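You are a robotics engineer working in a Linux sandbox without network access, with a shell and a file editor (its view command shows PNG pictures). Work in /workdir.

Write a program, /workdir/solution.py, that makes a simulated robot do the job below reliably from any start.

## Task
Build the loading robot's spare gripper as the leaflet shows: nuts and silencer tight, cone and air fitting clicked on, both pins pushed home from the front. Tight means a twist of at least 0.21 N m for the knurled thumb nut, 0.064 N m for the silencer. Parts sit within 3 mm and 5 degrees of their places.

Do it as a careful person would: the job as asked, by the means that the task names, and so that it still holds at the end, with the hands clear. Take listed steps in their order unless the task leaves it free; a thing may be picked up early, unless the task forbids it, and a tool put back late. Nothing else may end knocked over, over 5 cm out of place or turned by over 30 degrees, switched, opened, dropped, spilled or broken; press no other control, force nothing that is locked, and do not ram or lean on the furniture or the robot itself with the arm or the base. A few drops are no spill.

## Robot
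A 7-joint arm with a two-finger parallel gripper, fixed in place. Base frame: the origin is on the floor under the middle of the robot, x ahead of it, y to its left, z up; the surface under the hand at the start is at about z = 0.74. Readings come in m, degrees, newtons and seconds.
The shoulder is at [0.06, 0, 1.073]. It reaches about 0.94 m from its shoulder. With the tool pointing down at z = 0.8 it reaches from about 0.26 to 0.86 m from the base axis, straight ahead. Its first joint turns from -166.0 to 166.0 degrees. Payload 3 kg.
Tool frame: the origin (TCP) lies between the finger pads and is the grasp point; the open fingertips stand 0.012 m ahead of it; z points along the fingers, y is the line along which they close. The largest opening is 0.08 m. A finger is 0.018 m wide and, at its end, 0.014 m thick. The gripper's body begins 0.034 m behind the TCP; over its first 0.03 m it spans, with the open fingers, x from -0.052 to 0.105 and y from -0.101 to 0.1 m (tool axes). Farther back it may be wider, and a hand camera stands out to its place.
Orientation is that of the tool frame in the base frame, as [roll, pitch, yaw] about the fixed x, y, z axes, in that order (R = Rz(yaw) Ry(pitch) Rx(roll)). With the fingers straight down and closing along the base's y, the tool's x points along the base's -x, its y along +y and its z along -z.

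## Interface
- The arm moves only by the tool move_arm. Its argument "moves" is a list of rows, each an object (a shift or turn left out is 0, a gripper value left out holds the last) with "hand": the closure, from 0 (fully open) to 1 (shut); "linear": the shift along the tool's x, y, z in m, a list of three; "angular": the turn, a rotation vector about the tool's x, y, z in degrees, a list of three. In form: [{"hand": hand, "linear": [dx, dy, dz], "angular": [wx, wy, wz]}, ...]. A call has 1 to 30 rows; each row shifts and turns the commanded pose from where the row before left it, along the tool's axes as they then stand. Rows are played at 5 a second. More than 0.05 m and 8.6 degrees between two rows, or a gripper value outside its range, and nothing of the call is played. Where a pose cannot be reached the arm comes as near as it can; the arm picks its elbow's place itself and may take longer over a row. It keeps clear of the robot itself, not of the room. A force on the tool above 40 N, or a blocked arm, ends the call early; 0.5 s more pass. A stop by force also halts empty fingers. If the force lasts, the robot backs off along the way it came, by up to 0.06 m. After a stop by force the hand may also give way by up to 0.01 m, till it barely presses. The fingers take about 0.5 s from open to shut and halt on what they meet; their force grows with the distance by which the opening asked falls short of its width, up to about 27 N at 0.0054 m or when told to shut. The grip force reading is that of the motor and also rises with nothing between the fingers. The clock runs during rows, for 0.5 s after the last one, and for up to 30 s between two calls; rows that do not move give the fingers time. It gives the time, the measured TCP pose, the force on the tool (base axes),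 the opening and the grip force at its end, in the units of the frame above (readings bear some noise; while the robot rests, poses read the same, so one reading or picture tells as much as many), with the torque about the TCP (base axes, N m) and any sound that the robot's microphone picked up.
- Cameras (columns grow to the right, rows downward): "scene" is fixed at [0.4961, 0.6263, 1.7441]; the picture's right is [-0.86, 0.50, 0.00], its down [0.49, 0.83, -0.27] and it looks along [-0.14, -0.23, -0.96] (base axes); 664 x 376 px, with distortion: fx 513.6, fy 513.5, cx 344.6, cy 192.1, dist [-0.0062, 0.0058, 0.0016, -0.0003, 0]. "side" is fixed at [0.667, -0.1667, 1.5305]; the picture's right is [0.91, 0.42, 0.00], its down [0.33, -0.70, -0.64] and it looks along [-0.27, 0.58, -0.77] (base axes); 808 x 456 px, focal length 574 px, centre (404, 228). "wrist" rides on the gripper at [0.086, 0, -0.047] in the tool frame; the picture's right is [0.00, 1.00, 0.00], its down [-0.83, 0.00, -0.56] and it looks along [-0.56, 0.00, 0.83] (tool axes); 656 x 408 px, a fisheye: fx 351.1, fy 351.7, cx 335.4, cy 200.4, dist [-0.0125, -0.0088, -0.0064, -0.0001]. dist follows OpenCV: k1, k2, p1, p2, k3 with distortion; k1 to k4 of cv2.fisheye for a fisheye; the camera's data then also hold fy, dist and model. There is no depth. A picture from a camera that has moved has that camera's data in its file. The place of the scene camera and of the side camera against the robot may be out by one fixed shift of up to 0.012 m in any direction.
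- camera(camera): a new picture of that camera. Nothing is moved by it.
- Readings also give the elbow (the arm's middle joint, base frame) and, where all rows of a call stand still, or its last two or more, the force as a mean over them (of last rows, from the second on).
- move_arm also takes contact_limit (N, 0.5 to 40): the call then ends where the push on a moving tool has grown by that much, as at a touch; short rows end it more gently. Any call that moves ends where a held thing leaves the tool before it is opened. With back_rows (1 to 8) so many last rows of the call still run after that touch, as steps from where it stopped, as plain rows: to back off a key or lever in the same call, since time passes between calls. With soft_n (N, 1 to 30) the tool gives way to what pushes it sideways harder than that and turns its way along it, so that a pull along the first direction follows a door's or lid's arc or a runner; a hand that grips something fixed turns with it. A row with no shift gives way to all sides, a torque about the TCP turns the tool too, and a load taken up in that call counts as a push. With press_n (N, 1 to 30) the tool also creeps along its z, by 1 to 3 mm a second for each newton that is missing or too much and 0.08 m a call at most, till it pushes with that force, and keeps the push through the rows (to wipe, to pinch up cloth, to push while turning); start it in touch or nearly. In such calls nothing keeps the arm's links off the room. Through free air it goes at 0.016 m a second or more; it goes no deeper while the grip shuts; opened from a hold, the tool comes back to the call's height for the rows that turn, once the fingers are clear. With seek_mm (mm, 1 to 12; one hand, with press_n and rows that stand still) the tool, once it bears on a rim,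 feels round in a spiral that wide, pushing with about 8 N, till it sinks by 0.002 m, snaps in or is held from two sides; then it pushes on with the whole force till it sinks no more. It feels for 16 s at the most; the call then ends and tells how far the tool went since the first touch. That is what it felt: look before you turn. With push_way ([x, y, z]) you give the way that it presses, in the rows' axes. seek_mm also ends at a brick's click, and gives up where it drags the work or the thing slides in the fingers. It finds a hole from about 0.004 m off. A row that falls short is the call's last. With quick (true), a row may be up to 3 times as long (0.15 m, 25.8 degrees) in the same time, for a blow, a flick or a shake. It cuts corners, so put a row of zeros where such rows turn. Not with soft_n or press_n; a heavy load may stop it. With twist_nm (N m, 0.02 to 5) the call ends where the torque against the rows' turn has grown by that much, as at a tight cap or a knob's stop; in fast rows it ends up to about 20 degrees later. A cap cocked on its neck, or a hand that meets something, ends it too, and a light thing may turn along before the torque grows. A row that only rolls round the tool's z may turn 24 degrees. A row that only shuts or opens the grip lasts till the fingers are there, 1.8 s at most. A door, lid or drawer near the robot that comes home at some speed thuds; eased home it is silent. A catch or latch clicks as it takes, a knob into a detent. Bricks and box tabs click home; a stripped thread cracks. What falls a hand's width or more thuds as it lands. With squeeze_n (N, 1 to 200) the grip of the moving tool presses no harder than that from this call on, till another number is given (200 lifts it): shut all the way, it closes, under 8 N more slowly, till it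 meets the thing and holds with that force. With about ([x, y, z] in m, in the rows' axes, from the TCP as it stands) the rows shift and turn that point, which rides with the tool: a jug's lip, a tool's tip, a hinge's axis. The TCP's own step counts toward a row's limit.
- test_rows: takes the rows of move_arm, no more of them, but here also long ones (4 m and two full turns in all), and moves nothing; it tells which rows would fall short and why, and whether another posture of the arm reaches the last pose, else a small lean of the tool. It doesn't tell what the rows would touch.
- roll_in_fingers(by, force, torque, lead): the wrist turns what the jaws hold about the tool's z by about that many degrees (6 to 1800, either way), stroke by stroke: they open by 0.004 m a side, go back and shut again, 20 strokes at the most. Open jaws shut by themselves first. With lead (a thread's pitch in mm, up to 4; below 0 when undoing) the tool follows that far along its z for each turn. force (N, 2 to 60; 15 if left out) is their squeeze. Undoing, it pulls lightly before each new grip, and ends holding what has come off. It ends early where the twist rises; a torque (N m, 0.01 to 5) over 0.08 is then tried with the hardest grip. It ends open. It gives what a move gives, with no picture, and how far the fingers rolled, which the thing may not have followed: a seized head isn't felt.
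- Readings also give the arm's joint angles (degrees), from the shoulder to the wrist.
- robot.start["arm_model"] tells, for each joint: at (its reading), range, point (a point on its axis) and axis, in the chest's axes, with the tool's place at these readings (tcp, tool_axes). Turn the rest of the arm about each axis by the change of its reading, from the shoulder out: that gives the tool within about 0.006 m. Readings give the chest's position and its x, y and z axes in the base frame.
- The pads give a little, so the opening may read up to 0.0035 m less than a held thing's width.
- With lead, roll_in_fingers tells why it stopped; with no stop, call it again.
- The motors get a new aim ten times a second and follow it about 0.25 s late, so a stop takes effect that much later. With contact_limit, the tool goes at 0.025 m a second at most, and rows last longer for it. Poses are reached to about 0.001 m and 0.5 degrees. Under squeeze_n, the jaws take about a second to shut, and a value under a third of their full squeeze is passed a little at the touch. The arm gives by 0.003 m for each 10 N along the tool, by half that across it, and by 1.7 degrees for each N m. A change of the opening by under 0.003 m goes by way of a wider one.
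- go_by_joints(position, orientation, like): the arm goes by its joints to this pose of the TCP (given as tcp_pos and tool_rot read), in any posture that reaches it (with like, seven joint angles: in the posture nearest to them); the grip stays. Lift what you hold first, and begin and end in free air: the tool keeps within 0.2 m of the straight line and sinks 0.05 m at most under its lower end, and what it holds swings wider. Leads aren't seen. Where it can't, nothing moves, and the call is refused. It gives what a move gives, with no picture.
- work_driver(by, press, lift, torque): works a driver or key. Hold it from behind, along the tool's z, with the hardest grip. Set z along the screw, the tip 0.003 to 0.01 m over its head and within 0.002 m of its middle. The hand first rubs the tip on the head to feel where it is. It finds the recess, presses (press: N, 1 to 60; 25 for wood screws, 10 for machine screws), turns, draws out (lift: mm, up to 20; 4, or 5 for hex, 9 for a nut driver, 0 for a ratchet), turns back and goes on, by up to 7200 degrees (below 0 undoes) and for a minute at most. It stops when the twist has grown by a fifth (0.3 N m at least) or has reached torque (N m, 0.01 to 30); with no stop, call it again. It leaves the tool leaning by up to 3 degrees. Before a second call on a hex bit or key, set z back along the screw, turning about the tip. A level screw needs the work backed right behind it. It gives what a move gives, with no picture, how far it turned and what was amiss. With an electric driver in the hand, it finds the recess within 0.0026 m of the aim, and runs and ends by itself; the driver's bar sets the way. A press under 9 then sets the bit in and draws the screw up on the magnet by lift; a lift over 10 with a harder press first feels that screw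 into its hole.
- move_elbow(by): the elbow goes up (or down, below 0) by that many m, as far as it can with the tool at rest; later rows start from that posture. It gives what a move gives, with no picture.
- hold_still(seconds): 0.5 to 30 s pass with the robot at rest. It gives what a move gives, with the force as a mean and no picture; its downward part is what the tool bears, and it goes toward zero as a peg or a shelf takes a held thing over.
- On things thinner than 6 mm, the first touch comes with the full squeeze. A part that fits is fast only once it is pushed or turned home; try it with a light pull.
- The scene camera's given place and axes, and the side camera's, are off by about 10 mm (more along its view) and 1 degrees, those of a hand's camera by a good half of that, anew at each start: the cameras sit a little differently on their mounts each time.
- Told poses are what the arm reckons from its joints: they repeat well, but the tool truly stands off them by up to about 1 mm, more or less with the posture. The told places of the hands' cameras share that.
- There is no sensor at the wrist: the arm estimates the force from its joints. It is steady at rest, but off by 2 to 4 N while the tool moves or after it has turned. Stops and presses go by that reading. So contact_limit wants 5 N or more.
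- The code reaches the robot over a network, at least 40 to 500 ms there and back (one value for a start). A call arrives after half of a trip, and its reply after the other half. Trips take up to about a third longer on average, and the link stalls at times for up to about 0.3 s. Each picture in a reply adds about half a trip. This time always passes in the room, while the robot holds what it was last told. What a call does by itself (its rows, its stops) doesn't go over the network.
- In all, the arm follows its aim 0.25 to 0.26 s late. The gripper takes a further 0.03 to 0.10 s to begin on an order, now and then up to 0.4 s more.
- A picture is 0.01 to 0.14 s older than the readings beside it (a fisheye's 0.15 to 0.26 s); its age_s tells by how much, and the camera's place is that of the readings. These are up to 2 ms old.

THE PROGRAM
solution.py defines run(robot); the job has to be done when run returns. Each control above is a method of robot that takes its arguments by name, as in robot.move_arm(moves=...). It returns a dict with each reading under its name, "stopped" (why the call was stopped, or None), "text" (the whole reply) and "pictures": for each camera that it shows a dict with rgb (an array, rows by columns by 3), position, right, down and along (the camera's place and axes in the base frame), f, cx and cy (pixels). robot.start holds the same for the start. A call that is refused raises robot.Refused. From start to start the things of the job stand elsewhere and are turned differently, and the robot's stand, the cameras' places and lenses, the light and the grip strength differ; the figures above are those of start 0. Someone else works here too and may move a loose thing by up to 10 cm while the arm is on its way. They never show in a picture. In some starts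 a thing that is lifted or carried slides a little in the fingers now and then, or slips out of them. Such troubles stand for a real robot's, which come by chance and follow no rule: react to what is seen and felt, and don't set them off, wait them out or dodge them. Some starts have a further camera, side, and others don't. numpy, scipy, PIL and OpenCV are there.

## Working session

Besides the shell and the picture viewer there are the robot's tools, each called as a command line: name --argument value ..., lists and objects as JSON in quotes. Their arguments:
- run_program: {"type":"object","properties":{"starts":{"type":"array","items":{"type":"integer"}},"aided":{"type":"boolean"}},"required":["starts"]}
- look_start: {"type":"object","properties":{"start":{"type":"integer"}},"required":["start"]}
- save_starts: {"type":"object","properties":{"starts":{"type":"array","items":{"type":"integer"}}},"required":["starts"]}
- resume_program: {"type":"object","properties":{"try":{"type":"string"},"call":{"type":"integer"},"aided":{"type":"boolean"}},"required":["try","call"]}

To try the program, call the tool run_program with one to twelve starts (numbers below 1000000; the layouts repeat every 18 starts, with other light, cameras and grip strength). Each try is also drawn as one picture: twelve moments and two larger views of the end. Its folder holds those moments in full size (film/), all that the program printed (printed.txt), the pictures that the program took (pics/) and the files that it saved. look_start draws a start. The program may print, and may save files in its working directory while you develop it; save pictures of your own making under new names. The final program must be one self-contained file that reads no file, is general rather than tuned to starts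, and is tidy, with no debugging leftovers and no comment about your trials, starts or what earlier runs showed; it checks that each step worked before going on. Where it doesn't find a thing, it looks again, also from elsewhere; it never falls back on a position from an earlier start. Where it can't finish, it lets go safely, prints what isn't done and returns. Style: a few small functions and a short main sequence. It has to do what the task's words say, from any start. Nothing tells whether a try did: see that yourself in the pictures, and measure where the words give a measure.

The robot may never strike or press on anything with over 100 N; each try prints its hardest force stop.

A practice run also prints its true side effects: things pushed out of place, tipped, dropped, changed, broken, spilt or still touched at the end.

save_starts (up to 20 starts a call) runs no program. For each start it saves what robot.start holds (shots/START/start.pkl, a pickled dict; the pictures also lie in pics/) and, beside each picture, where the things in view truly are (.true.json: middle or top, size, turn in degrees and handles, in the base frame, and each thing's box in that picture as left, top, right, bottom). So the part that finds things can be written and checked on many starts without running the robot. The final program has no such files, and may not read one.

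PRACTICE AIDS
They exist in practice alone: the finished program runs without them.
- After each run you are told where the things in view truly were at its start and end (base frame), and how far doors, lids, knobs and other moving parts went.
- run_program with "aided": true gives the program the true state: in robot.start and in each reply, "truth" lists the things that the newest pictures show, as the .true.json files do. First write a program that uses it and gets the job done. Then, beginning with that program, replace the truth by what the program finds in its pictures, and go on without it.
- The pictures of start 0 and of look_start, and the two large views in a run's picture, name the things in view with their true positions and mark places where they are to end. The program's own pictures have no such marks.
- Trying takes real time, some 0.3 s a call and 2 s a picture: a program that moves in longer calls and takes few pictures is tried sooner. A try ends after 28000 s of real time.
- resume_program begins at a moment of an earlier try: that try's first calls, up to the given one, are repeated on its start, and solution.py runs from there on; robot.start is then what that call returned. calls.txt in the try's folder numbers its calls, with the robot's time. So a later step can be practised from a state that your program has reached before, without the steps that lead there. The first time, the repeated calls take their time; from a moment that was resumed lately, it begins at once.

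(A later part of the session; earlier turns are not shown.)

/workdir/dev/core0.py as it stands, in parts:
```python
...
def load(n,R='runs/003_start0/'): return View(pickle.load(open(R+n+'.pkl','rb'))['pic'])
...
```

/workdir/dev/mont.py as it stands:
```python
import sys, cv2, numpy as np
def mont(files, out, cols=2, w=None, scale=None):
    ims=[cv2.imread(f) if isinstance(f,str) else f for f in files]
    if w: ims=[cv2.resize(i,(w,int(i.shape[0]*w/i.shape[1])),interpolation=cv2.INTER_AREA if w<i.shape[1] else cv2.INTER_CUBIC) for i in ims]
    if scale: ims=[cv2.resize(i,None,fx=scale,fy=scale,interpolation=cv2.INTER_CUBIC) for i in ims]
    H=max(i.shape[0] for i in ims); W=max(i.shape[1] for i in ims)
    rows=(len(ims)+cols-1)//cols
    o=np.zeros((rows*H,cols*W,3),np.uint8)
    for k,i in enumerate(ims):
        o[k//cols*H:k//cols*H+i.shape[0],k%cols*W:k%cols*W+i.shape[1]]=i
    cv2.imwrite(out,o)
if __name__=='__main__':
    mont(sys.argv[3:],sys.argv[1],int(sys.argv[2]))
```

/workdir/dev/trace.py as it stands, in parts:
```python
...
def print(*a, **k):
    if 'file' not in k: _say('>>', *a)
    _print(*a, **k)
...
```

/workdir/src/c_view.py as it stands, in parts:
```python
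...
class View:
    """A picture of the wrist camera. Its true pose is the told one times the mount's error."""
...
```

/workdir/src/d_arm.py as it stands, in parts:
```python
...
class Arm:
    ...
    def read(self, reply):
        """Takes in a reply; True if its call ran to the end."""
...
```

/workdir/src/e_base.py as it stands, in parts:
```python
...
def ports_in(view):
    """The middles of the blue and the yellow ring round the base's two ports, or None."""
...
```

View /tmp/a.png

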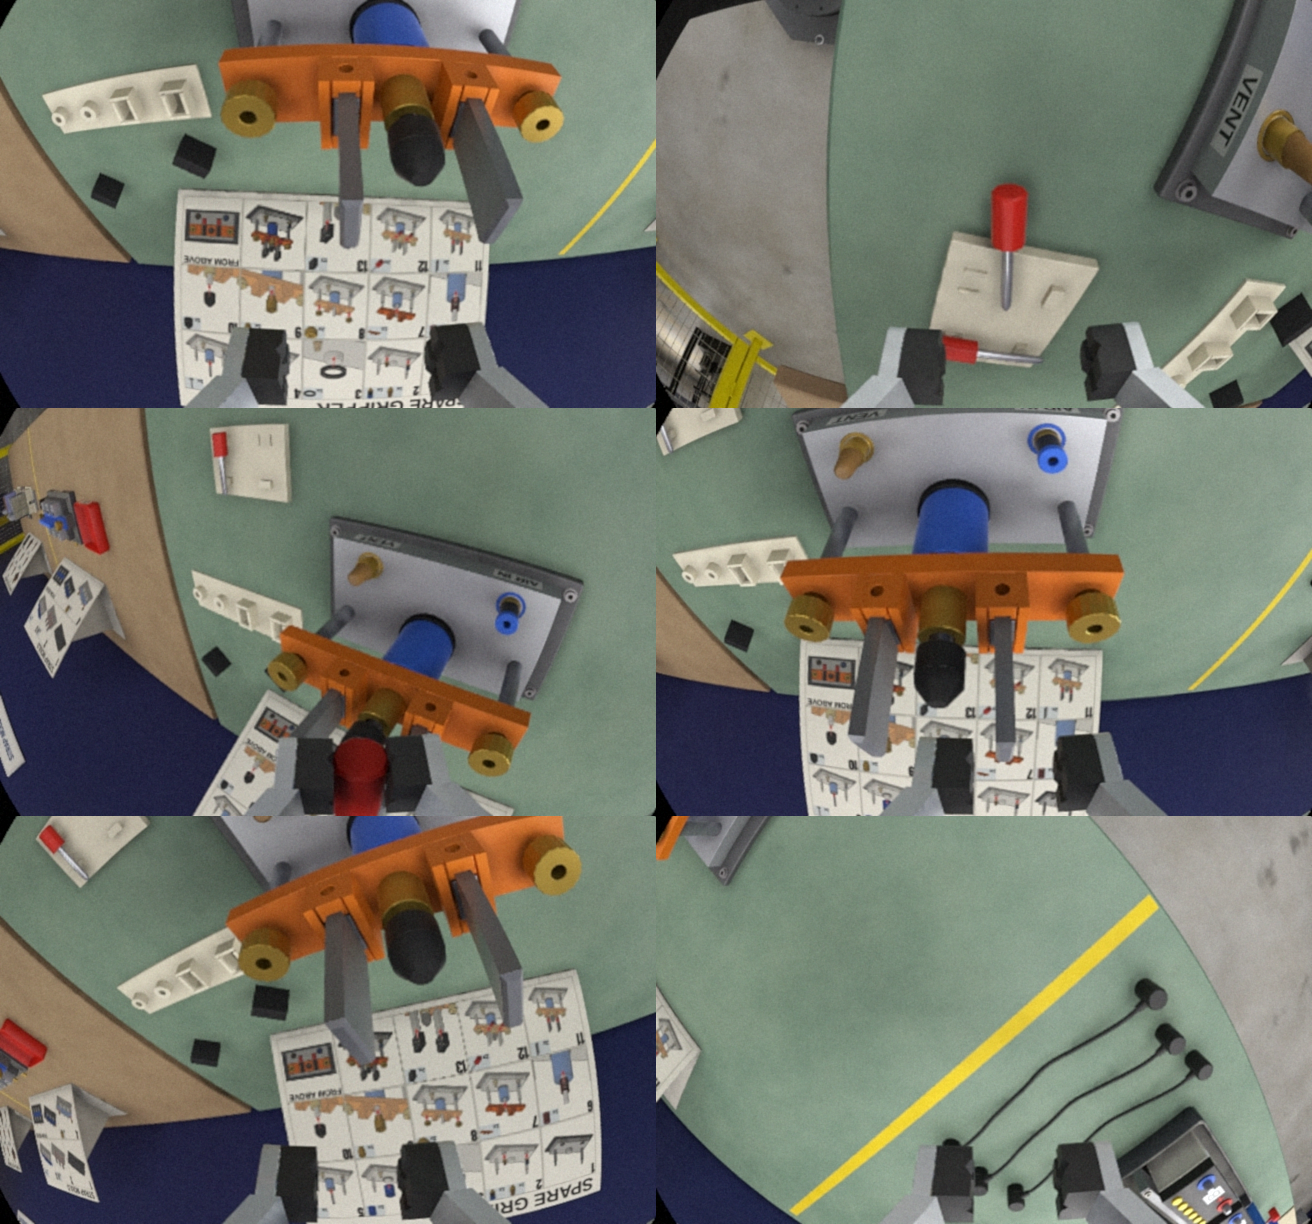

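```bash
cd /workdir; P=runs/021_start321/pics; python3 dev/mont.py /tmp/a.png 2 $P/759_wrist.png $P/824_wrist.png $P/813_wrist.png $P/832_wrist.png; cat $P/759_wrist.json | head -c 900; echo; cat $P/824_wrist.json | head -c 900; echo;  cat $P/749_wrist.json | head -c 900; cat src/h_plan.py
```

```text
{"position": [0.2037, 0.3307, 1.0107], "right": [-0.6007, 0.6039, -0.524], "down": [0.3775, 0.7919, 0.48], "along": [0.7048, 0.0904, -0.7036], "f": 351.1, "cx": 335.4, "cy": 200.4, "fy": 351.7, "dist": [-0.0125, -0.0088, -0.0064, -0.0001], "model": "fisheye", "age_s": 0.18}
{"position": [0.2029, 0.3253, 1.003], "right": [-0.5992, 0.5947, -0.5358], "down": [0.3081, 0.7891, 0.5313], "along": [0.7388, 0.1533, -0.6562], "f": 351.1, "cx": 335.4, "cy": 200.4, "fy": 351.7, "dist": [-0.0125, -0.0088, -0.0064, -0.0001], "model": "fisheye", "age_s": 0.166}
{"position": [0.2948, 0.2634, 0.8783], "right": [0.4948, 0.869, -0.0044], "down": [0.7169, -0.4053, 0.5672], "along": [0.491, -0.2838, -0.8236], "f": 351.1, "cx": 335.4, "cy": 200.4, "fy": 351.7, "dist": [-0.0125, -0.0088, -0.0064, -0.0001], "model": "fisheye", "age_s": 0.174}

# ---------------------------------------------------------------- choosing a grip

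FINGER = Solid('', [(sx * x, y, z) for sx in SIDES
                    for z, x, ys in ((12.2, 9.2, (0, 14)), (-34, 11, (0, 27))) for y in ys])
BODY = [Solid('', [(sx * x, sy * 102, z) for sx in SIDES for sy in SIDES for z, x in ((-34, 19), (-108, 32))]),
        block('', (-53, -20), (-17, 17), (-84, -45)),
        Solid('', [(x, sy * 14, z) for sy in SIDES for x, z in ((74, -62), (96, -48), (110, -70), (88, -84))]),
        Solid('', [(x, sy * 6, z) for sy in SIDES for x, z in ((20, -93), (20, -104), (80, -68), (84, -79))]),
        Solid('', np.vstack([circle(r, z, 12) for r, z in ((46, -108), (94, -112), (94, -150))])),
        Solid('', np.vstack([circle(62, z, 12) for z in (-150, -280)]))]
FOREARM = Solid('', [(x + u, y, v) for x, y in ((0, -70), (0, 150), (-250, -70), (-250, 110))
                     for u, v, _ in circle(66, n=12)])
BODY_CORNERS = np.vstack([solid.corners for solid in BODY])
HAND_SKIN = np.vstack([solid.skin(20) for solid in BODY] + finger_corners(FULL_OPENING) + finger_corners(0))
FOREARM_SKIN = FOREARM.skin(25)

# For each part: its width for fingers that close along its x and along its y, and the heights on it at which the
# TCP may lie. A part that stands upright is taken at the first of them.
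GRIPS = {
    'fitting': [(None, 15.8, (24, 27, 20, 16, 12, 8, 5, 3))],
    'silencer': [(None, 17, (24, 22, 18, 14, 10, 6))],
    'collar': [(None, 50.6, (14, 4))],
    'barrel': [(None, 46.8, (46, 30))],
    'piston': [(None, 11.8, (99, 55, 42, 29))],
    'spring': [(None, 20.4, (30, 24, 16))],
    'head': [(25.1, 44, (33, 26))],
    'nut': [(None, 28.6, (20, 14))],
    'bush': [(None, 24.6, (34, 29, 22))],
    'cone': [(None, 24, (14, 9))],
    'jaw': [(8, 32, (73, 60, 46, 33)), (11.8, 23.8, (11,))],
    'pin': [(None, 15, (66, 71, 60, 54)), (None, 5.8, (36, 28, 20))],
    'pad': [(16.8, 40.8, (27, 17))],
}
SLACK = 9.0
TILTS = range(-180, 180, 5)
LEVERAGE = 7.5e5  # the volume times lever arm up to which a lying part does not swing in the fingers

Plan = namedtuple('Plan', 'cost hand held width end grips')
cost_of = operator.itemgetter(0)


def lean(T):
    """How far the fingers point away from straight down."""
    return np.degrees(np.arccos(np.clip(-T[2, 2], -1, 1)))


def forearm_at(T):
    """Roughly where the forearm ends with the tool at T: x runs along it, y along the wrist's hinge."""
    flange = carry(T, [0, 0, -210])
    out = flange - SHOULDER
    span = norm(out) - 75
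    slope = np.arcsin(out[2] / norm(out)) - np.arccos(np.clip((span ** 2 + 48200) / (786 * span), -1, 1)) - 0.21
    along = np.r_[np.cos(slope) * unit(out[:2]), np.sin(slope)]
    hinge = unit(np.cross(along, T[:3, 2]))
    return frame(np.c_[along, hinge, np.cross(along, hinge)], flange + 88 * np.cross(hinge, T[:3, 2]))


def alike(kind, pose):
    """The poses in which a part is just the same, turned about its axis."""
    if kind in FLAT_SIDED:
        return [pose, pose @ turn(z=180)]
    return [pose @ turn(z=heading(pose[2, :2]) + angle) for angle in range(0, 360, 15)]


def near(points, T):
    """The points that a hand at T may meet, thinned out beyond the fingers' reach."""
    distance = norm(points[:, :2] - T[:2, 3], axis=1)
    return np.vstack([points[distance < 75], points[(distance >= 75) & (distance < 330)][::3]])


def crowding(T, width, obstacles, floor, own=np.zeros((0, 3))):
    """A cost that grows as the hand at T, open by SLACK or shut on a width, comes near to things.

    It is infinite where the hand would touch them. own are the points, in the tool's frame, of what it takes.
    """
    by_floor = carry(T, BODY_CORNERS)[:, 2].min() - floor
    if by_floor <= 3 or fingertip_height(T, width) < floor + 1.9:
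        return np.inf
    points = carry(inv(T), obstacles)
    out = abs(points[:, 1]) - width / 2
    by_fingers = FINGER.clearance(np.c_[points[:, 0], out - np.clip(out, 0, SLACK / 2), points[:, 2]], 15)
    by_own = FINGER.clearance(np.c_[own[:, 0], abs(own[:, 1]) - (width + SLACK) / 2, own[:, 2]], 2)
    if min(by_fingers, by_own) < 1.2:
        return np.inf
    points = np.vstack([points[points[:, 2] < -10], own])
    by_body = min(by_floor, *(solid.clearance(points, 25) for solid in BODY))
    by_body = min(by_body, FOREARM.clearance(carry(inv(forearm_at(T)), obstacles[obstacles[:, 2] > T[2, 3]]), 25))
    return 6 * np.exp(-by_fingers / 3) + 10 * np.exp(-by_body / 7) if by_body > 3 else np.inf


def leaning(T):
    return 3 * (lean(T) > 4) + (lean(T) / 30) ** 2 if lean(T) < 62 else np.inf


def strain(T):
    """A cost for leaning, for poses near the ends of the arm's range, and for a wrist that is bent backward."""
    (along, *_, wrist), roll = forearm_at(T)[:3].T, wrist_roll(T)
    span, bend = norm(wrist - SHOULDER), unit(np.cross(np.cross(Z, wrist - SHOULDER), along)) @ T[:3, 2]
    if abs(roll) > 145 or span > 716 or bend < -0.35:
        return np.inf
    return leaning(T) + norm([(roll + 25) / 130, max(span - 660, 255 - span, 0) / 20, min(bend, 0) / 0.08]) ** 2


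def fingertip_height(T, width):
    return carry(T, FINGER.corners * [1, 0, 1])[:, 2].min() - abs(T[2, 1]) * (width / 2 + 18)


def holds(thing):
    """The ways for the fingers to close on a thing, as (cost, hand poses, skew, width).

    With a skew (a sideways lean and a yaw), the fingers come askew to a thing and turn it to suit them.
    """
    shape, flat, first = thing.shape, thing.kind in FLAT_SIDED, GRIPS[thing.kind][0][2][0]
    skews = [(0, 0), (0, -15), (0, 15), (-15, 0), (15, 0)][:5 if flat else 1 if stands(thing) else 3]
    poses = np.array(alike(thing.kind, thing.pose))
    for *widths, heights in GRIPS[thing.kind]:
        balanced = [z for z in heights if abs(z - shape.mass[2]) * shape.volume < LEVERAGE] or heights
        heights = [z for z in heights if z == first] if thing.pose[2, 2] > 0.97 else balanced
        for z, yaw, tilt, skew in itertools.product(heights, range(0, 360 if flat else 1, 90), TILTS, skews):
            width, x = widths[yaw % 180 == 0], (POCKET_X if yaw % 180 else 27) * (thing.kind == 'head')
            hands = poses @ hand_at((x, 0, z), yaw, tilt)
            hands = hands[(hands[:, 2, 2] < -0.55) & (flat | (abs(hands[:, 2, 1]) < 0.12))]
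            if width and len(hands) and (stands(thing) or not (any(skew) and tilt % 15)):
                awkward = (25 if stands(thing) else 8) * any(skew) + 12 * (x == POCKET_X)
                yield abs(z - first) / 8 + awkward, hands, skew, width


def pinches(thing):
    """The like for fingers that close on a thing from any side, which does to take it elsewhere."""
    skin, middle = carry(thing.pose, thing.shape.skin), carry(thing.pose, thing.shape.mass)
    middle[2] = max(middle[2], skin[:, 2].max() - 15)
    for yaw, tilt, aside in itertools.product(range(0, 360, 15), range(-45, 46, 15), (0, -6, 6)):
        T = hand_at(middle + aside * turn(z=yaw)[:3, 0], yaw, tilt)
        x, y, _ = carry(inv(T), skin).T
        y = y[abs(x) < 12]
        if len(y) and np.ptp(y) + SLACK < FULL_OPENING:
            yield abs(aside) / 2 + np.ptp(y) / 5, [T @ shift(y=(y.min() + y.max()) / 2)], (0, 0), np.ptp(y)


def way_out(T):
    """The most upward direction in which the fingers at T slide off what is between them."""
    return unit(Z - T[2, 1] * T[:3, 1])


def best_grip(thing, hands, skew, width, obstacles, floor):
    """The cheapest of some hand poses on a thing, each raised as far as need be: (cost, pose, the same unskewed)."""
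    best, own, upright = (np.inf, None, None), carry(thing.pose, thing.shape.skin[::3]), thing.pose[2, 2] > 0.97
    for T in itertools.takewhile(lambda T: strain(T) < best[0] + 1, sorted(hands, key=strain)):
        askew = turn(*(skew[0] * np.cross(T[:3, 1], Z) + skew[1] * Z) @ T[:3, :3])
        up, bite = way_out(T), (carry(T, FINGER.corners * [1, 0, 1]) - T[:3, 3]) @ -way_out(T)
        least, bite = (floor + 2 - fingertip_height(T, width)) / up[2], bite.max()
        for lift in np.arange(4 if upright else bite - 2.5, max(least, 0) - 0.1, -1.0):
            square = shift(*lift * up) @ T
            cost = strain(square @ askew) + (lift / 3 if upright else 12 * np.exp((lift - bite + 2) / 2.5))
            cost += crowding(square @ askew, width, obstacles, floor, carry(inv(square), own))
            if np.isinf(cost) or upright and cost > best[0] + 1.4:
                break
            best = min(best, (cost, square @ askew, square), key=cost_of)
    return best


def best_end(held, width, ends, depth, obstacles, floor):
    """The cheapest of the end poses for a held part that comes to it from depth away along its z: (cost, end)."""
    best, hands = (np.inf, None), np.array(ends) @ inv(held)
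    for cost, end in sorted(((strain(T), T @ held) for T in hands[hands[:, 2, 2] < -0.45]), key=cost_of):
        for by in (0, depth / 2):
            if cost < best[0]:
                cost += crowding(end @ shift(z=by) @ inv(held), width, obstacles, floor) / 2
        best = min(best, (cost, end), key=cost_of)
    return best


def plans(thing, ends, depth, obstacles, floor, grips=holds):
    """Ways to grip a thing, coming from above, and to bring it to one of the end poses, the cheapest first."""
    here, there, options, found = near(obstacles, thing.pose), near(obstacles, ends[0]), [], []
    for extra, hands, skew, width in grips(thing):
        last = min(np.array(ends) @ inv(thing.pose) @ hands[0], key=lambda T: T[2, 2])
        options.append((extra + leaning(hands[0]) + leaning(last), extra, hands, skew, width))
    for least, extra, hands, skew, width in sorted(options, key=cost_of) + [(np.inf,) * 5]:
        found.sort(key=cost_of)
        while found and found[0].cost <= least + 2:
            yield found.pop(0)
        if np.isinf(least):
            return
        cost, hand, square = best_grip(thing, hands, skew, width, here, floor)
        if cost < np.inf and all(crowding(shift(z=z) @ hand, width, here, floor) < np.inf for z in range(25, 130, 20)):
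            held = inv(square) @ thing.pose
            more, end = best_end(held, width, ends, depth, there, floor)
            found += [Plan(extra + cost + more, hand, held, width, end, grips)] * bool(np.isfinite(more))
```

View /tmp/a.png

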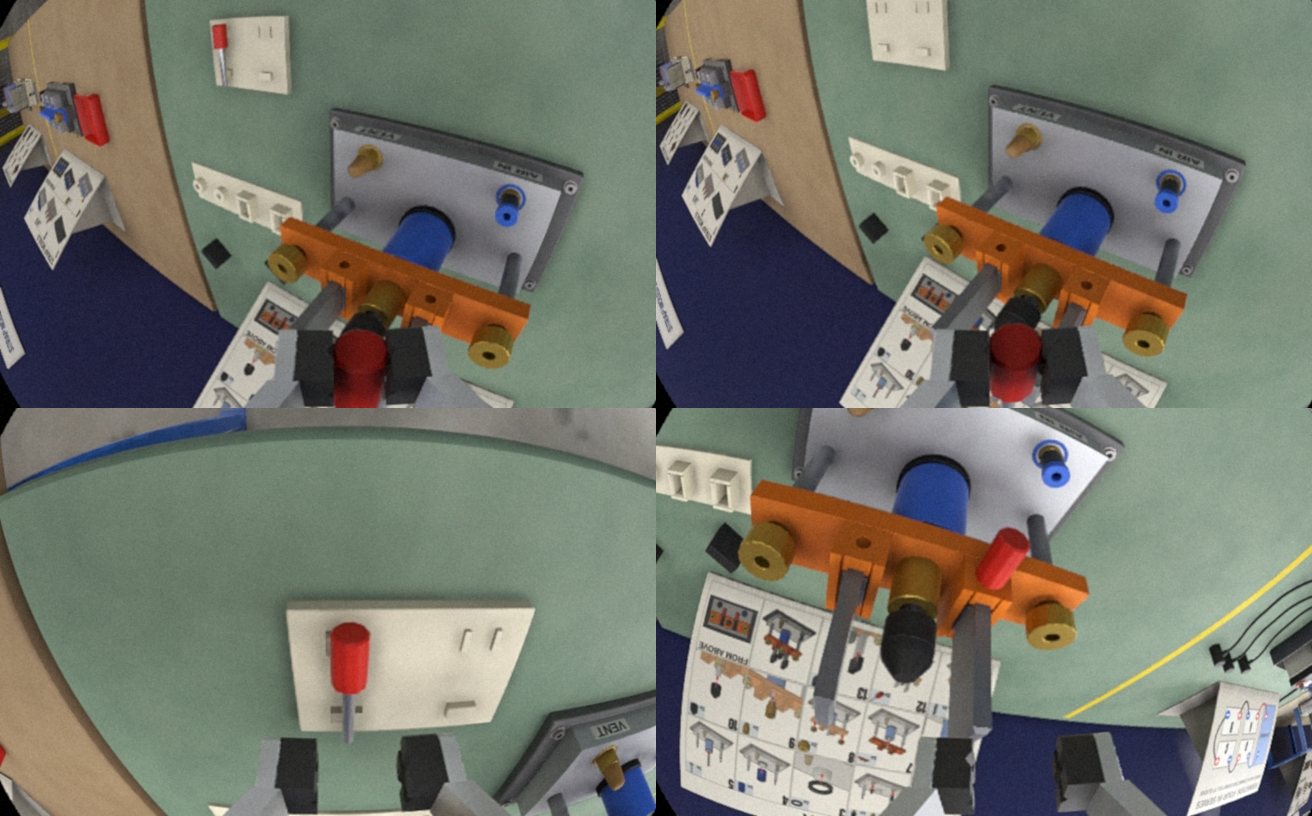

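```bash
cd /workdir; cat src/c_view.py src/f_find.py
```

```text
# ---------------------------------------------------------------- pictures

def sample(image, pixels):
    flat = np.asarray(pixels, np.float32).reshape(-1, 2)
    rows = np.vstack([flat, np.zeros((1000 - len(flat) % 1000, 2), np.float32)]).reshape(-1, 1000, 2)
    values = cv2.remap(image, rows, None, cv2.INTER_CUBIC, borderMode=cv2.BORDER_CONSTANT)
    return values.reshape((-1,) + image.shape[2:])[:len(flat)].reshape(pixels.shape[:-1] + image.shape[2:])


def ramp(x, low, high):
    return np.clip((x - low) / (high - low), 0, 1)


def stains_of(rgb, mat):
    """For each of COLOURS, how much each pixel has it. Hues and brightness count against the mat's near by."""
    r, g, b = np.moveaxis(np.log((rgb + 8) / (mat + 8), dtype=np.float32), 2, 0)
    warmth, pallor, light = r - b, (r + b) / 2 - g, (r + g + b) / 3
    bare = np.float32((abs(warmth) < 0.08) & (abs(pallor) < 0.035) & (light > -0.6))
    light -= cv2.blur(light * bare, (151, 151)) / (cv2.blur(bare, (151, 151)) + 0.02)
    warm, ruddy, plain = ramp(warmth, 0.32, 0.5), ramp(pallor, 0.22, 0.36), ramp(abs(warmth), 0.45, 0.25)
    yellowish, pale = ramp(pallor + 0.2 * warmth, 0.18, 0.1), ramp(pallor, 0.025, 0.06) * plain
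    maps = {'': 0 * light,
            'blue': ramp(-warmth, 0.25, 0.55),
            'red': warm * ruddy,
            'brass': warm * yellowish,
            'bronze': warm * (1 - ruddy) * ramp(warmth, 1.2, 1.0),
            'orange': ramp(warmth, 0.45, 0.7) * (1 - ruddy) * (1 - yellowish),
            'black': np.maximum(pale * ramp(light, -0.35, -0.65), plain * ramp(light, -0.55, -0.85)),
            'grey': pale * ramp(warmth, 0.11, 0.05) * ramp(light, -1.05, -0.8),
            'white': pale * ramp(light, 0.05, 0.2),
            'cream': pale * ramp(warmth, 0.05, 0.11) * ramp(light, -0.7, -0.45),
            'paper': pale * ramp(light, -0.7, -0.45)}
    return np.array([255 * maps[colour] for colour in COLOURS], np.uint8)


class View:
    """A picture of the wrist camera. Its true pose is the told one times the mount's error."""

    def __init__(self, picture, opening, mount, mat):
        self.picture, self.opening = picture, opening
        axes = Rotation.from_matrix(np.c_[picture['right'], picture['down'], picture['along']]).as_matrix()
        self.told = frame(axes, np.array(picture['position']) * 1000)
        self.pose = self.told @ mount
        self.focal = np.array([picture['f'], picture['fy']])
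        self.centre = np.array([picture['cx'], picture['cy']])
        self.bend = np.r_[picture['dist'][::-1], 1]
        rgb = cv2.GaussianBlur(picture['rgb'].astype(np.float32), (0, 0), 0.6)
        self.tone = 2 * rgb - rgb.mean(2, keepdims=True)
        self.stains = stains_of(cv2.GaussianBlur(rgb, (0, 0), 0.6), mat)
        self.free = self.beside_fingers(opening, CAMERA @ mount)
        self.screens = []

    def beside_fingers(self, opening, camera):
        """A mask of the pixels that show the room."""
        free = np.zeros(self.tone.shape[:2], np.uint8)
        free[3:-3, 3:-3] = 1
        rows, columns = np.indices(free.shape)
        free[np.hypot(columns - self.centre[0], rows - self.centre[1]) > 0.96 * self.focal[0]] = 0
        for finger in finger_corners(opening, 1.0):
            cv2.fillConvexPoly(free, cv2.convexHull(self.pixels(carry(inv(camera), finger)).astype(np.int32)), 0)
        return free

    def unmasked(self):
        view = copy.copy(self)
        view.free = np.ones_like(self.free)
        return view

    def among(self, things, point):
        """The same picture, in which those of the things that stand near a point may hide something."""
        view = copy.copy(self)
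        view.screens = [thing for thing in things if 0 < norm(thing.middle - point) < 160]
        return view

    def hides(self, point):
        eye = self.pose[:3, 3]
        return first_hits(self.screens, point[None], eye)[0][0] < norm(point - eye)

    def blank_plate(self, base):
        """Keeps the base's bright plate from counting as grey."""
        outline = cv2.convexHull(self.project(carry(base, PLATE.edges[:, 0])).astype(np.int32))
        plate = cv2.fillConvexPoly(np.zeros_like(self.free), outline, 1)
        grey = self.stains[COLOURS.index('grey')]
        np.minimum(grey, 255 - plate * self.stains[COLOURS.index('white')], out=grey)

    def pixels(self, points):
        """Where points given in the camera's frame show."""
        r = np.hypot(points[..., 0], points[..., 1])
        angle = np.minimum(np.arctan2(r, points[..., 2]), 1.35)
        bent = angle * np.polyval(self.bend, angle * angle) / np.maximum(r, 1e-9)
        return self.centre + self.focal * points[..., :2] * bent[..., None]

    def project(self, points):
        return self.pixels(carry(inv(self.pose), points))

    def cells(self, pixels):
        """The row and column of each pixel."""
        return tuple(np.clip(pixels[..., 1 - k] + 0.5, 0, self.free.shape[k] - 1).astype(int) for k in (0, 1))

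    def shows(self, pixels):
        return self.free[self.cells(pixels)] > 0

    def stain(self, colour, points):
        """How much each point has the colour (an index into COLOURS), and whether it is in sight."""
        cells = self.cells(self.project(points))
        return self.stains[(colour,) + cells] / 255, self.free[cells] > 0

    def nearness(self, points):
        """How much the picture counts at each point."""
        return np.minimum(300 / norm(points - self.pose[:3, 3], axis=-1), 1.2) ** 4

    def lacks(self, thing):
        """Whether the bare mat shows where a thing near by should be."""
        pixels = self.project(carry(thing.pose, thing.shape.skin[::5]))
        in_sight = norm(thing.middle - self.pose[:3, 3]) < 400 and self.shows(pixels).mean() > 0.7
        return in_sight and self.stains.max(0)[self.cells(pixels[self.shows(pixels)])].mean() < 80

    def edges_of(self, shape, T):
        """The edge points in sight of a shape posed at T in the camera's frame, and whether each is on its outline."""
        index, outer = shape.seen_from(inv(T)[:3, 3])
        for screen in self.screens:
            into = inv(screen.pose) @ self.pose
            keep = ~screen.shape.hides(carry(into @ T, shape.edges[index, 0]), into[:3, 3])
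            index, outer = index[keep], outer[keep]
        return index, outer

    def outline(self, shape, T):
        """The same as indices, pixels and normals."""
        index, _ = self.edges_of(shape, T)
        point, tangent = shape.edges[index, 0], shape.edges[index, 1]
        at = self.pixels(carry(T, point))
        along = unit(self.pixels(carry(T, point + 0.1 * tangent)) - at)
        return index, at, np.c_[-along[:, 1], along[:, 0]]

    def edges_near(self, shape, T, reach):
        """The picture's edges within reach of a shape's: index, pixel, normal and weight of each."""
        index, at, normal = self.outline(shape, T)
        steps = np.arange(-reach - 1, reach + 1.01, 0.5)
        line = at[:, None] + steps[:, None] * normal[:, None]
        keep = self.shows(line).all(1)
        index, at, normal = index[keep], at[keep], normal[keep]
        profile = sample(self.tone, line[keep])
        slope = norm(profile[:, 2:] - profile[:, :-2], axis=2)
        before, here, after, steps = slope[:, :-2], slope[:, 1:-1], slope[:, 2:], steps[2:-2]
        peak = (here >= before) & (here > after)
        best = np.arange(len(at)), (np.sqrt(here) * peak * np.exp(-0.85 * (steps / reach) ** 2)).argmax(1)
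        bulge = np.minimum(before[best] - 2 * here[best] + after[best], -1e-6)
        offset = steps[best[1]] + np.clip(0.25 * (before[best] - after[best]) / bulge, -0.5, 0.5)
        return index, at + offset[:, None] * normal, normal, np.clip((here[best] - 4) / 20, 0, 1) * peak[best]


def fit(place, spread, reaches=(5, 3, 2, 1.5, 1.5)):
    """Lays shapes on the pictures' edges. place(x) lists (view, shape, pose in the camera's frame).

    x starts at zero and is expected within spread. Returns x and the share of edge points that agree.
    """
    x, prior = np.zeros(len(spread)), 1 / np.square(spread)
    for reach in reaches:
        found = [view.edges_near(shape, T, reach) for view, shape, T in place(x)]
        clear = np.concatenate([edge[3] for edge in found])

        def misses(x):
            return np.concatenate([((view.pixels(carry(T, shape.edges[i, 0])) - at) * normal).sum(1)
                                   for (view, shape, T), (i, at, normal, _) in zip(place(x), found)])

        miss = misses(x)
        J = np.array([(misses(x + 0.01 * e) - miss) / 0.01 for e in np.eye(len(x))]).T
        step = np.zeros(len(x))
        for _ in range(6):
            weight = clear / (1 + ((miss + J @ step) / (0.3 * reach)) ** 2)
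            step = -np.linalg.solve(J.T * weight @ J + np.diag(prior), J.T @ (weight * miss) + prior * x)
        x = x + step
    return x, np.sum((abs(miss + J @ step) < 0.9) & (clear > 0.15)) / max(len(miss), 12)


def colour_match(views, shape, T, offsets=np.zeros((1, 3)), band=1.6):
    """For each offset of a shape from T: how much of its colour lies just inside its outline, and just outside."""
    inside, outside, count = np.zeros((3, len(offsets)))
    for view in views:
        eye = (inv(T) @ view.pose)[:3, 3]
        index, outer = view.edges_of(shape, inv(view.pose) @ T)
        index = index[outer][::1 + outer.sum() // 50]
        point, tangent, a, b = shape.edges[index].transpose(1, 0, 2)
        out = band * unit(np.cross(tangent, point - eye))
        out *= np.sign((out * (a + b)).sum(1, keepdims=True))
        keep = ~shape.hides(eye + 3 * (point + out - eye), eye)
        (within, seen), (without, clear) = [
            view.stain(shape.colours[index[keep]], carry(T, (point + s * out)[keep]) + offsets[:, None]) for s in SIDES]
        seen &= clear
        inside, outside, count = inside + (within * seen).sum(1), outside + (without * seen).sum(1), count + seen.sum(1)
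    return inside / (count + 3), outside / (count + 3)


# ---------------------------------------------------------------- finding the parts

@functools.cache
def rests(kind):
    """The poses in which a part can rest on a level surface, the upright one first."""
    shape = SHAPES[kind]
    planes = ConvexHull(shape.corners).equations
    feet = shape.mass - (planes @ np.r_[shape.mass, 1])[:, None] * planes[:, :3]
    poses = {}
    for *down, height in planes[(feet @ planes[:, :3].T + planes[:, 3]).max(1) < 0.01]:
        axes = Rotation.align_vectors([-Z], [down])[0].as_matrix()
        poses[round(down[2], 1), round(abs(down[0])) if kind in FLAT_SIDED else 0] = frame(axes, -height * Z)
    return [poses[key] for key in sorted(poses) if key[0] < 1 or kind not in EITHER_END_UP + ('pad',)]


def key_solid(kind):
    """The piece of a part that is easiest to spot."""
    solids = [solid for solid in SHAPES[kind].solids if solid.volume > 800]
    return min(solids, key=lambda solid: COLOURS.index(solid.colour))


def ground(points, fixtures):
    """Bench points raised onto the plates that lie there, and which of them are clear of the leaflet."""
    points, clear = points.copy(), np.ones(points.shape[:-1], bool)
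    for fixture in fixtures:
        plate = fixture.shape.solids[0].corners
        local = carry(inv(fixture.pose), points)[..., :2]
        over = ((local > plate.min(0)[:2] - 2) & (local < plate.max(0)[:2] + 2)).all(-1)
        if fixture.kind == 'leaflet':
            clear &= ~over
        else:
            points[over, 2] = carry(fixture.pose, plate)[:, 2].max()
    return points, clear


def patches(views, colour, points, clear):
    """The groups of clear bench points over which most pictures show a colour."""
    share = np.zeros(points.shape[:2])
    for height in (5, 13, 35) if colour == 'blue' else (5, 13):
        votes, count = 0, 0.05
        for view in views:
            stain, seen = view.stain(COLOURS.index(colour), points + height * Z)
            weight = seen * view.nearness(points)
            votes, count = votes + stain * weight, count + weight
        share = np.maximum(share, votes / count * clear)
    for contour in cv2.findContours(np.uint8(share > 0.58), cv2.RETR_EXTERNAL, cv2.CHAIN_APPROX_NONE)[0]:
        area = cv2.drawContours(np.zeros(share.shape, np.uint8), [contour], 0, 1, -1)
        if 4 <= area.sum() < 3000:
            yield points[cv2.dilate(area, np.ones((3, 3))) > 0]


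def best_views(views, point, count=4):
    """A few pictures that show a point from near by, and from different sides."""
    left, chosen = [view for view in views if view.shows(view.project(point))], []

    def cost(view):
        sight = view.pose[:3, 3] - point
        alike = max([unit(sight) @ unit(other.pose[:3, 3] - point) for other in chosen], default=0)
        return norm(sight) + 150 * max(alike, 0) ** 8 + 100 * (not view.shows(view.project(point + circle(35))).all())

    while left and len(chosen) < count:
        chosen.append(min(left, key=cost))
        left.remove(chosen[-1])
    return chosen


def best_fit(views, kind, poses, spots, band):
    """The thing whose colours match best among the poses, each moved to each of the spots."""
    middle, best = spots.mean(0), Thing(kind, poses[0], -1)
    for pose in poses:
        score = np.subtract(*colour_match(views, SHAPES[kind], shift(*middle) @ pose, spots - middle, band))
        if score.max() > best.score:
            best = Thing(kind, shift(*spots[score.argmax()]) @ pose, score.max())
    return best


def closer(views, thing, band):
    """A thing found with a wide band round its outline, found again with a narrow one."""
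    spin = 100 * band / np.ptp(thing.shape.corners, axis=0).max()
    poses = [turn(z=yaw) @ shift(*-thing.middle) @ thing.pose for yaw in np.linspace(-1.5, 1.5, 7) * spin]
    reach = (-1.5 * band, 1.51 * band)
    return best_fit(views, thing.kind, poses, grid(shift(*thing.middle), reach, reach, band * 0.3).reshape(-1, 3), 2.5)


def refined(views, thing, pivot, spread, reaches=(5, 3, 2, 1.5), by_colour=0.5):
    """The thing laid on the pictures' edges, with a score for how well edges and colours agree.

    spread tells how far it may be shifted along and turned about the axes of the pivot.
    """
    def pose(x):
        return pivot @ nudge(x) @ inv(pivot) @ thing.pose

    x, share = fit(lambda x: [(view, thing.shape, inv(view.pose) @ pose(x)) for view in views], spread, reaches)
    match = max(np.subtract(*colour_match(views, thing.shape, pose(x)))[0], -0.2)
    return Thing(thing.kind, pose(x), (1 - by_colour) * share + by_colour * match)


def stands(thing):
    return abs(thing.pose[2, 2]) > 0.97


def at_rest(views, thing, floor):
    """A resting thing refined, as far as its support leaves it free."""
    aloft = carry(thing.pose, thing.shape.corners)[:, 2].min() - floor
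    on_bench = aloft < 2.2
    thing = Thing(thing.kind, shift(z=-aloft * on_bench) @ thing.pose)
    lean = 0.02 if stands(thing) else 0.5 if on_bench else 2.5
    return refined(views, thing, shift(*thing.middle), [4, 4, 0.1 if on_bench else 1.5, lean, lean, 5])


def guesses(views, kind, spots):
    """For each way that a part can rest, its likeliest pose with its key solid over one of the spots."""
    size = np.ptp(SHAPES[kind].corners, axis=0).max()
    band = np.clip(size / 25, 2.2, 8)
    spots = spots[np.unique((spots / (1.3 * band)).round(), axis=0, return_index=True)[1]]
    for rest in rests(kind):
        rest = shift(*-carry(rest, key_solid(kind).corners.mean(0))[:2]) @ rest
        upright = abs(rest[2, 2]) > 0.97
        turns = 1 if upright and kind not in FLAT_SIDED else 180 if upright else 360
        yaws = np.arange(0, turns, min(230 * band / size, 20))
        thing = best_fit(views, kind, [turn(z=yaw) @ rest for yaw in yaws], spots, band)
        if thing.score > 0.3:
            yield closer(views, thing, band) if band > 2.5 else thing


def parts_on(views, kinds, spots, floor):
    """What may stand on a patch of spots; where the best guess leaves many of them bare, more is looked for there."""
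    for _ in range(3):
        near_by = best_views(views, spots.mean(0) + 15 * Z)
        rough = sorted((thing for kind in kinds for thing in guesses(near_by[:3], kind, spots)), key=lambda t: -t.score)
        fine = [at_rest(near_by, thing, floor) for thing in rough[:5] if thing.score > rough[0].score - 0.25]
        yield from fine
        if not fine:
            break
        best = max(fine, key=lambda thing: thing.score)
        spots = spots[cKDTree(carry(best.pose, best.shape.skin)[:, :2]).query(spots[:, :2])[0] > 9]
        if len(spots) < 20:
            break


def resting_parts(views, wanted, points, fixtures):
    """What may rest on the bench points, or on the plates there, of the wanted kinds."""
    floor = points[0, 0, 2]
    points, clear = ground(points, fixtures)
    for colour in {key_solid(kind).colour for kind in wanted}:
        kinds = [kind for kind in wanted if key_solid(kind).colour == colour]
        for spots in patches(views, colour, points, clear & ((colour != 'grey') | (points[..., 2] < floor + 20))):
            yield from parts_on(views, kinds, spots, floor)


def first_hits(things, points, eye):
    """On the line from the eye through each point: how far off the first of the things is, and its colour."""
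    sight, depth, colours = unit(points - eye), np.full(len(points), 1000.0), np.zeros(len(points), int)
    for thing in things:
        size, into = norm(np.ptp(thing.shape.corners, axis=0)) / 2, inv(thing.pose)
        index = np.flatnonzero(norm(np.cross(sight, thing.middle - eye), axis=1) < size)
        for solid in thing.shape.solids:
            hit = 1000 * (1 - solid.crossing(carry(into, eye + 1000 * sight[index]), carry(into, eye), 1.5))
            colours[index[hit < depth[index]]] = COLOURS.index(solid.colour)
            depth[index] = np.minimum(depth[index], hit)
    return depth, colours


def stained(views, colour, points, known):
    """Those points in the room at which several pictures show a colour that no known thing accounts for."""
    for things, least in (((), 0.3), (known, 0.65)):
        witnesses, votes, count = 0, 0, 0.1
        for view in views:
            (stain, seen), eye = view.stain(colour, points), view.pose[:3, 3]
            depth, behind = first_hits(things, points, eye)
            seen &= (norm(points - eye, axis=1) < depth) & (behind != colour) & (behind != COLOURS.index('paper'))
            weight = seen * view.nearness(points)
            witnesses, votes, count = witnesses + stain * seen, votes + stain * weight, count + weight
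        points = points[(witnesses > 2.3) & (votes / count > least)]
    return points


def cube(middle, step, count=1):
    return middle + step * np.array(list(itertools.product(range(-count, count + 1), repeat=3)))


def unlike(a, b):
    along = (a.pose[:3, :3] * b.pose[:3, :3]).sum(0)
    return along[2] < 0.93 or a.kind in FLAT_SIDED and abs(along[0]) < 0.93


def tumbled(views, kind, lump, known):
    """Several unlike poses in which a part, turned any way, may fill a lump of points between known things."""
    shape, random = SHAPES[kind], np.random.default_rng(0)
    anchor = mass_of([solid for solid in shape.solids if solid.colour == key_solid(kind).colour])
    size = np.ptp(shape.corners, axis=0).max()
    band = np.clip(size / 20, 2.5, 8)
    spots = np.vstack([random.permutation(lump)[:60], cube(lump.mean(0), 1.3 * band)])
    turns = [np.eye(3), *Rotation.random(800 if kind in FLAT_SIDED else 400, random).as_matrix()]
    rough = [best_fit(views, kind, [frame(axes, -axes @ anchor)], spots, band) for axes in turns]
    picked = []
    for thing in sorted(rough, key=lambda other: -other.score)[:150]:
        if len(picked) < 10 and all(unlike(other, thing) for other in picked) and not any(map(thing.overlaps, known)):
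            picked.append(thing)
    for thing in picked:
        for scale in (1, 0.6, 0.3) if thing.score > 0.2 else ():
            middle = carry(thing.pose, anchor)
            poses = [turn(*v) @ shift(*-middle) @ thing.pose for v in cube(0, scale * 200 * band / size)]
            thing = best_fit(views, kind, poses, cube(middle, scale * band), max(scale * band, 2))
        if thing.score > 0.25:
            yield from (thing, Thing(kind, thing.pose @ shift(*anchor) @ turn(x=180) @ shift(*-anchor)))


def freely_refined(views, thing):
    for reaches in ((8, 6, 4, 3), (5, 3, 2, 1.5)):
        thing = refined(views, thing, shift(*thing.middle), [3, 3, 3, 6, 6, 6], reaches)
    return Thing(thing.kind, thing.pose, thing.score - 0.05)


def stray_parts(views, kind, points, known):
    """What may lie anyhow among the points in the room, also on known things or against them, of one kind."""
    shape = SHAPES[kind]
    points, size = stained(views, COLOURS.index(key_solid(kind).colour), points, known), np.ptp(shape.corners, axis=0)
    slips = [shift(z=s * size[2] / 9) @ flip for s in SIDES for flip in (np.eye(4), shape.flip)] + [shape.flip]
    for _ in range(8):
        if len(points) < 8:
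            break
        middle = points[cKDTree(points).query_ball_point(points, 12, return_length=True).argmax()]
        close = norm(points - middle, axis=1) < 0.7 * size.max()
        near_by = best_views([view for view in views if not view.among(known, middle).hides(middle)], middle)
        among = [view.among(known, middle) for view in near_by]
        fits = [freely_refined(among, thing) for thing in tumbled(near_by, kind, points[close], known)]
        fits = sorted((thing for thing in fits if not any(map(thing.overlaps, known))), key=lambda thing: -thing.score)
        yield from fits
        yield from (freely_refined(among, Thing(kind, thing.pose @ slip)) for thing in fits[:2] for slip in slips)
        points = points[~close]


def choose(found, wanted, known):
    """The best of the found parts that have room and score enough: of each kind, as many as are wanted at the most."""
    parts = []
    for thing in sorted(found, key=lambda thing: -thing.score - 0.03 * (thing.pose[2, 2] > 0.97)):
        free = not any(thing.overlaps(other) for other in parts + known)
        if free and thing.score > 0.42 and sum(part.kind == thing.kind for part in parts) < wanted[thing.kind]:
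            parts.append(thing)
    return parts


def find_fixture(views, kind, base, xs, ys):
    """A rack or the leaflet, which stand roughly square to the base within the given part of its frame."""
    poses = [turn(z=heading(base[:3, 0]) + yaw) for yaw in range(-20, 21, 4)]
    spots = grid(base @ shift(z=BENCH), xs, ys, 12.0).reshape(-1, 3)
    return at_rest(views, closer(views, best_fit(views, kind, poses, spots, 9), 9), spots[0, 2])
```

```bash
cd /workdir; cat dev/tools.py; sed -n 1,113p src/e_base.py | grep -n "def \|^[A-Z]" ; cat dev/mk.sh dev/build.sh
```

```text
import glob,pickle,sys,time,json,os
sys.path.insert(0,'/workdir/dev')
for _f in sorted(glob.glob('/workdir/src/[a-z]_*.py')): exec(compile(open(_f).read(),_f,'exec'))
from mont import mont
np.set_printoptions(suppress=True,precision=2,linewidth=170)
def raw(run,k): return pickle.load(open(f'/workdir/runs/{run}/v{k:03d}.pkl','rb'))
def view(run,k,mount=np.eye(4),mat=np.array([120.,135,115])):
    d=raw(run,k); return View(d['pic'],d['o']['gripper_width']*1000,mount,mat)
def bgr(v): return v.picture['rgb'][...,::-1].astype('uint8').copy()
def overlay(v,items,scale=2,box=None):
    im=cv2.resize(bgr(v),None,fx=scale,fy=scale,interpolation=cv2.INTER_CUBIC); U=[]
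    for s,T in items:
        idx,u,n=v.outline(s,inv(v.pose)@T); o=v.edges_of(s,inv(v.pose)@T)[1]; U.append(u)
        for p,oo in zip(u,o): cv2.circle(im,tuple(int(a) for a in (p+.5)*scale*16-8),12,(0,255,255) if oo else (255,0,255),-1,cv2.LINE_AA,4)
    if box:
        c=(U[0].min(0)+U[0].max(0))/2*scale; c=np.clip(c,box//2,np.array(im.shape[1::-1])-box//2).astype(int)
        im=im[c[1]-box//2:c[1]+box//2,c[0]-box//2:c[0]+box//2]
    return im
RUNS={s:f'011_start{s}' for s in (2,4,5,6,8,9,10,11,13,14,15,16)}
RUNS.update({s:f'005_start{s}' for s in (0,3,7,12)}); RUNS.update({1:'006_start1',17:'006_start17'})
RUNS=dict(sorted(RUNS.items()))
def cal(s): return pickle.load(open(f'/workdir/runs/{RUNS[s]}/cal2.pkl','rb'))
def survey(s):
    base,mount,n=cal(s); V=[view(RUNS[s],k,mount) for k in range(n-14,n)]; mat=mat_colour(V,base); return base,mount,[View(v.picture,v.opening,mount,mat) for v in V]
KIND = {'seal collar': 'collar', 'cylinder barrel': 'barrel', 'piston': 'piston', 'return spring': 'spring', 'gripper head': 'head', 'rod bush': 'bush',
        'gripper jaw': 'jaw', 'lock pin': 'pin', 'jaw pad': 'pad', 'drive cone': 'cone', 'knurled thumb nut': 'nut', 'air fitting': 'fitting'}
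def truth(s):
    L={}
    for f in glob.glob(f'/workdir/shots/{s}/pics/*.true.json'):
        for t in json.load(open(f))['things']: L[(t['name'],tuple(t['centre']))]=t
    return list(L.values())
def true_things(s,base):
    L=[]
    for t in truth(s):
        k=KIND[t['name']]; T=shift(*np.array(t['centre'])*1000)@turn(z=t['yaw'])
        if k=='pin': T=T@turn(x=90)
        L.append((k,T@shift(*-SHAPES[k].middle),t))
    return L
def states(run): return pickle.load(open(f'/workdir/runs/{run}/states.pkl','rb'))
def picview(run,st,k=None):
    k=k or st['pic']; calls=[int(l.split()[0][1:]) for l in open(f'/workdir/runs/{run}/log.txt') if l.split()[1]=='camera']
    F=sorted(glob.glob(f'/workdir/runs/{run}/pics/*_wrist.png'),key=lambda f:int(os.path.basename(f).split('_')[0])); f=F[len(F)-len(calls)+calls.index(k)][:-4]
    j=json.load(open(f+'.json')); j['rgb']=cv2.imread(f+'.png')[...,::-1].copy()
    return View(j,st['opening'],st['mount'],st['mat'])
def things(L): return [Thing(*t) for t in L]
5:OPEN_FINGERS = Shape([block('', (-1, 1), (-1, 1), (-61, -60))],
10:def grid(T, xs, ys, cell):
16:def ports_in(view):
34:def base_at(ports):
38:def search_base(arm):
52:def calibrate(views, base):
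62:    def place(x):
65:    def misses(x):
69:    def with_fingers(x):
81:def circle_base(arm, base):
91:def overlook(base, x, y, tilt):
97:def overview(base, aside=0):
102:def all_round(base, aside):
108:def mat_colour(views, base):
#!/bin/bash
# mk.sh [run call nsteps] : traced dev build
cd /workdir; python3 - "$@" <<'P'
import sys,pickle
a=sys.argv[1:]
if a:
    st=pickle.load(open(f'runs/{a[0]}/states.pkl','rb'))[int(a[1]),'build']; st.pop('truth')
    open('/tmp/resume.py','w').write(f'\nRESUME = ({pickle.dumps(st)!r}, {a[1]}, {a[2]})\n')
else: open('/tmp/resume.py','w').write('\nRESUME = None\n')
P
echo "DROP = ${DROP:-0}" >> /tmp/resume.py
dev/build.sh /tmp/resume.py dev/trace.py
#!/bin/bash
# build.sh [extra dev files...]
cd /workdir; cat src/[a-y]_*.py "$@" > solution.py; python3 -c "import ast;ast.parse(open('solution.py').read())"
```

```bash
cd /workdir; export OMP_NUM_THREADS=1; sed -n 30,113p src/e_base.py; cat > /tmp/u1.py <<'E'
exec(open('/workdir/dev/tools.py').read())
def pic(run,n):
    f=f'/workdir/runs/{run}/pics/{n:03d}_wrist'; j=json.load(open(f+'.json')); j['rgb']=cv2.imread(f+'.png')[...,::-1].copy(); return j
def nums(run): return sorted(int(os.path.basename(f).split('_')[0]) for f in glob.glob(f'/workdir/runs/{run}/pics/*_wrist.png'))
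def recal(run):
    N=nums(run); mat=np.array([120.,135,115])
    V=[View(pic(run,n),79.9,np.eye(4),mat) for n in N[:20]]
    return N,V
E
python3 - <<'E'
exec(open('/tmp/u1.py').read())
N,V=recal('021_start321'); print(N[:20])
for n,v in zip(N,V): print(n, v.told[:3,3], ports_in(v) is not None and len(ports_in(v)))
E
```

```text
             if abs(norm(p - q) - 2 * PORT_X) < 15 and abs(by_p - by_q) < 0.2 and abs(by_p + by_q) < 0.6]
    return np.array(max(pairs, key=lambda pair: pair[0])[1:]) if pairs else None


def base_at(ports):
    return shift(*ports.mean(0)) @ turn(z=heading(ports[1] - ports[0])) @ shift(y=-PORT_Y)


def search_base(arm):
    """Sweeps over the bench, beginning where the scene camera looks, till the ports show."""
    scene = arm.robot.start['pictures']['scene']
    eye, along = np.array(scene['position']) * 1000, np.array(scene['along'])
    first = bearing(eye + along * (BENCH_GUESS - eye[2]) / along[2])
    for radius, offset in itertools.product((470, 380, 580), (0, -30, 30, -60, 60, -90, 90)):
        azimuth = float(np.clip(first + offset, -130, 130))
        arm.travel(hand_at(out_at(azimuth, radius, 1050), azimuth, -15), 1050)
        ports = ports_in(arm.look())
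        if ports is not None and (ports.mean(0) - SHOULDER) @ base_at(ports)[:3, 1] > 0:
            return base_at(ports)
    raise Trouble('the base is not to be seen')


def calibrate(views, base):
    """The base's pose and the camera's error on its mount, from pictures of the base."""
    seen = [(view, ports_in(view)) for view in views]
    seen = [(view, view.project(ports)) for view, ports in seen
            if ports is not None and norm(base_at(ports)[:3, 3] - base[:3, 3]) < 30]
    if len(seen) < 4:
        raise Trouble('the base shows in too few pictures')
    spread = np.r_[10, 10, 10, 1e-3, 1e-3, 3, 8, 8, 12, 1, 1, 1]
    ports = [(s * PORT_X, PORT_Y, 0) for s in SIDES]

    def place(x):
        return [(view, BASE, inv(view.told @ nudge(x[6:])) @ base @ nudge(x[:6])) for view, _ in seen]

    def misses(x):
        return np.r_[np.ravel([view.pixels(carry(T, ports)) - at for (view, _, T), (_, at) in zip(place(x), seen)]),
                     x / spread]

    def with_fingers(x):
        return place(x) + [(view.unmasked(), OPEN_FINGERS, inv(CAMERA @ nudge(x[6:]))) for view in views]

    found = least_squares(misses, np.zeros(12), loss='soft_l1').x
    for scene, reaches in ((place, (3, 2, 1.5)), (with_fingers, (4, 3, 2, 1.5, 1.5))):
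        fine, share = fit(lambda x: scene(found + x), spread, reaches)
        found = found + fine
    if share < 0.4:
        raise Trouble('the base does not look as it should')
    return base @ nudge(found[:6]), nudge(found[6:])


def circle_base(arm, base):
    """Pictures of the base from several sides and distances."""
    middle, facing = carry(base, [0, -35, 0]), bearing(base[:3, 3])
    views = []
    for distance, yaw, tilt in ((225, -80, -10), (235, -30, 15), (200, 0, -28), (235, 40, 12), (225, 100, -10)):
        arm.travel(looking_at(middle, distance, facing + yaw, tilt), base[2, 3] + 125)
        views.append(arm.look())
    return views


def overlook(base, x, y, tilt):
    """A pose for a picture of the bench from over a point in the base's frame, or as near to it as is in reach."""
    spot = within(carry(base, [x, y, 275]), 240, 560)
    return looking_at(spot, 0, bearing(spot), tilt)


def overview(base, aside=0):
    spots = [(x, 30, -12) for x in (-400, -200, 0, 200, 400)] + [(x, -170, -22) for x in (340, 110, -110, -340)]
    return [overlook(base, x + aside, y, tilt) for x, y, tilt in spots]


def all_round(base, aside):
    """Poses for pictures of what is built so far, from all sides."""
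    middle, ways = carry(base, [0, -10, 50]), ((-60, 5), (-15, 12), (0, -28), (40, 10), (95, 5), (160, -5))
    return [looking_at(middle, 250, bearing(middle) + yaw + aside, tilt) for yaw, tilt in ways]


def mat_colour(views, base):
    points = grid(base @ shift(z=BENCH), (-420, 420), (-200, 120), 6.0).reshape(-1, 3)
    rgb = np.vstack([view.picture['rgb'][view.cells(pixels[view.shows(pixels)])] + 0.0
                     for view in views for pixels in [view.project(points)]])
    greenness = (rgb[:, 1] + 8) / (rgb[:, ::2].max(1) + 8)
    return np.median(rgb[greenness > np.percentile(greenness, 40)], axis=0)
[0, 5, 7, 10, 12, 15, 17, 20, 22, 25, 27, 30, 32, 35, 37, 40, 43, 56, 70, 72]
0 [-143.8  426.9 1100.7] False
5 [ 270.9  338.8 1117.8] 2
7 [268.7 443.3 977. ] 2
10 [188.3 331.3 925.8] 2
12 [338.2 383.8 971.1] 2
15 [362.2 232.2 934.3] 2
17 [434.1 360.8 976.8] 2
20 [  99.6  558.1 1044.9] False
22 [ 236.   531.9 1047.9] False
25 [ 396.9  447.8 1046.1] False
27 [ 530.3  302.  1047.2] False
30 [ 600.8  144.5 1047. ] False
32 [ 497.9   67.7 1047.5] False
35 [ 335.   228.8 1046.8] 2
37 [ 177.6  382.5 1046.3] 2
40 [  14.9  545.  1046.4] False
43 [556.6 343.5 872.8] False
56 [204.7 394.7 904.2] 2
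70 [217.4 344.1 871. ] 2
72 [530.2 127.6 851.8] False
```

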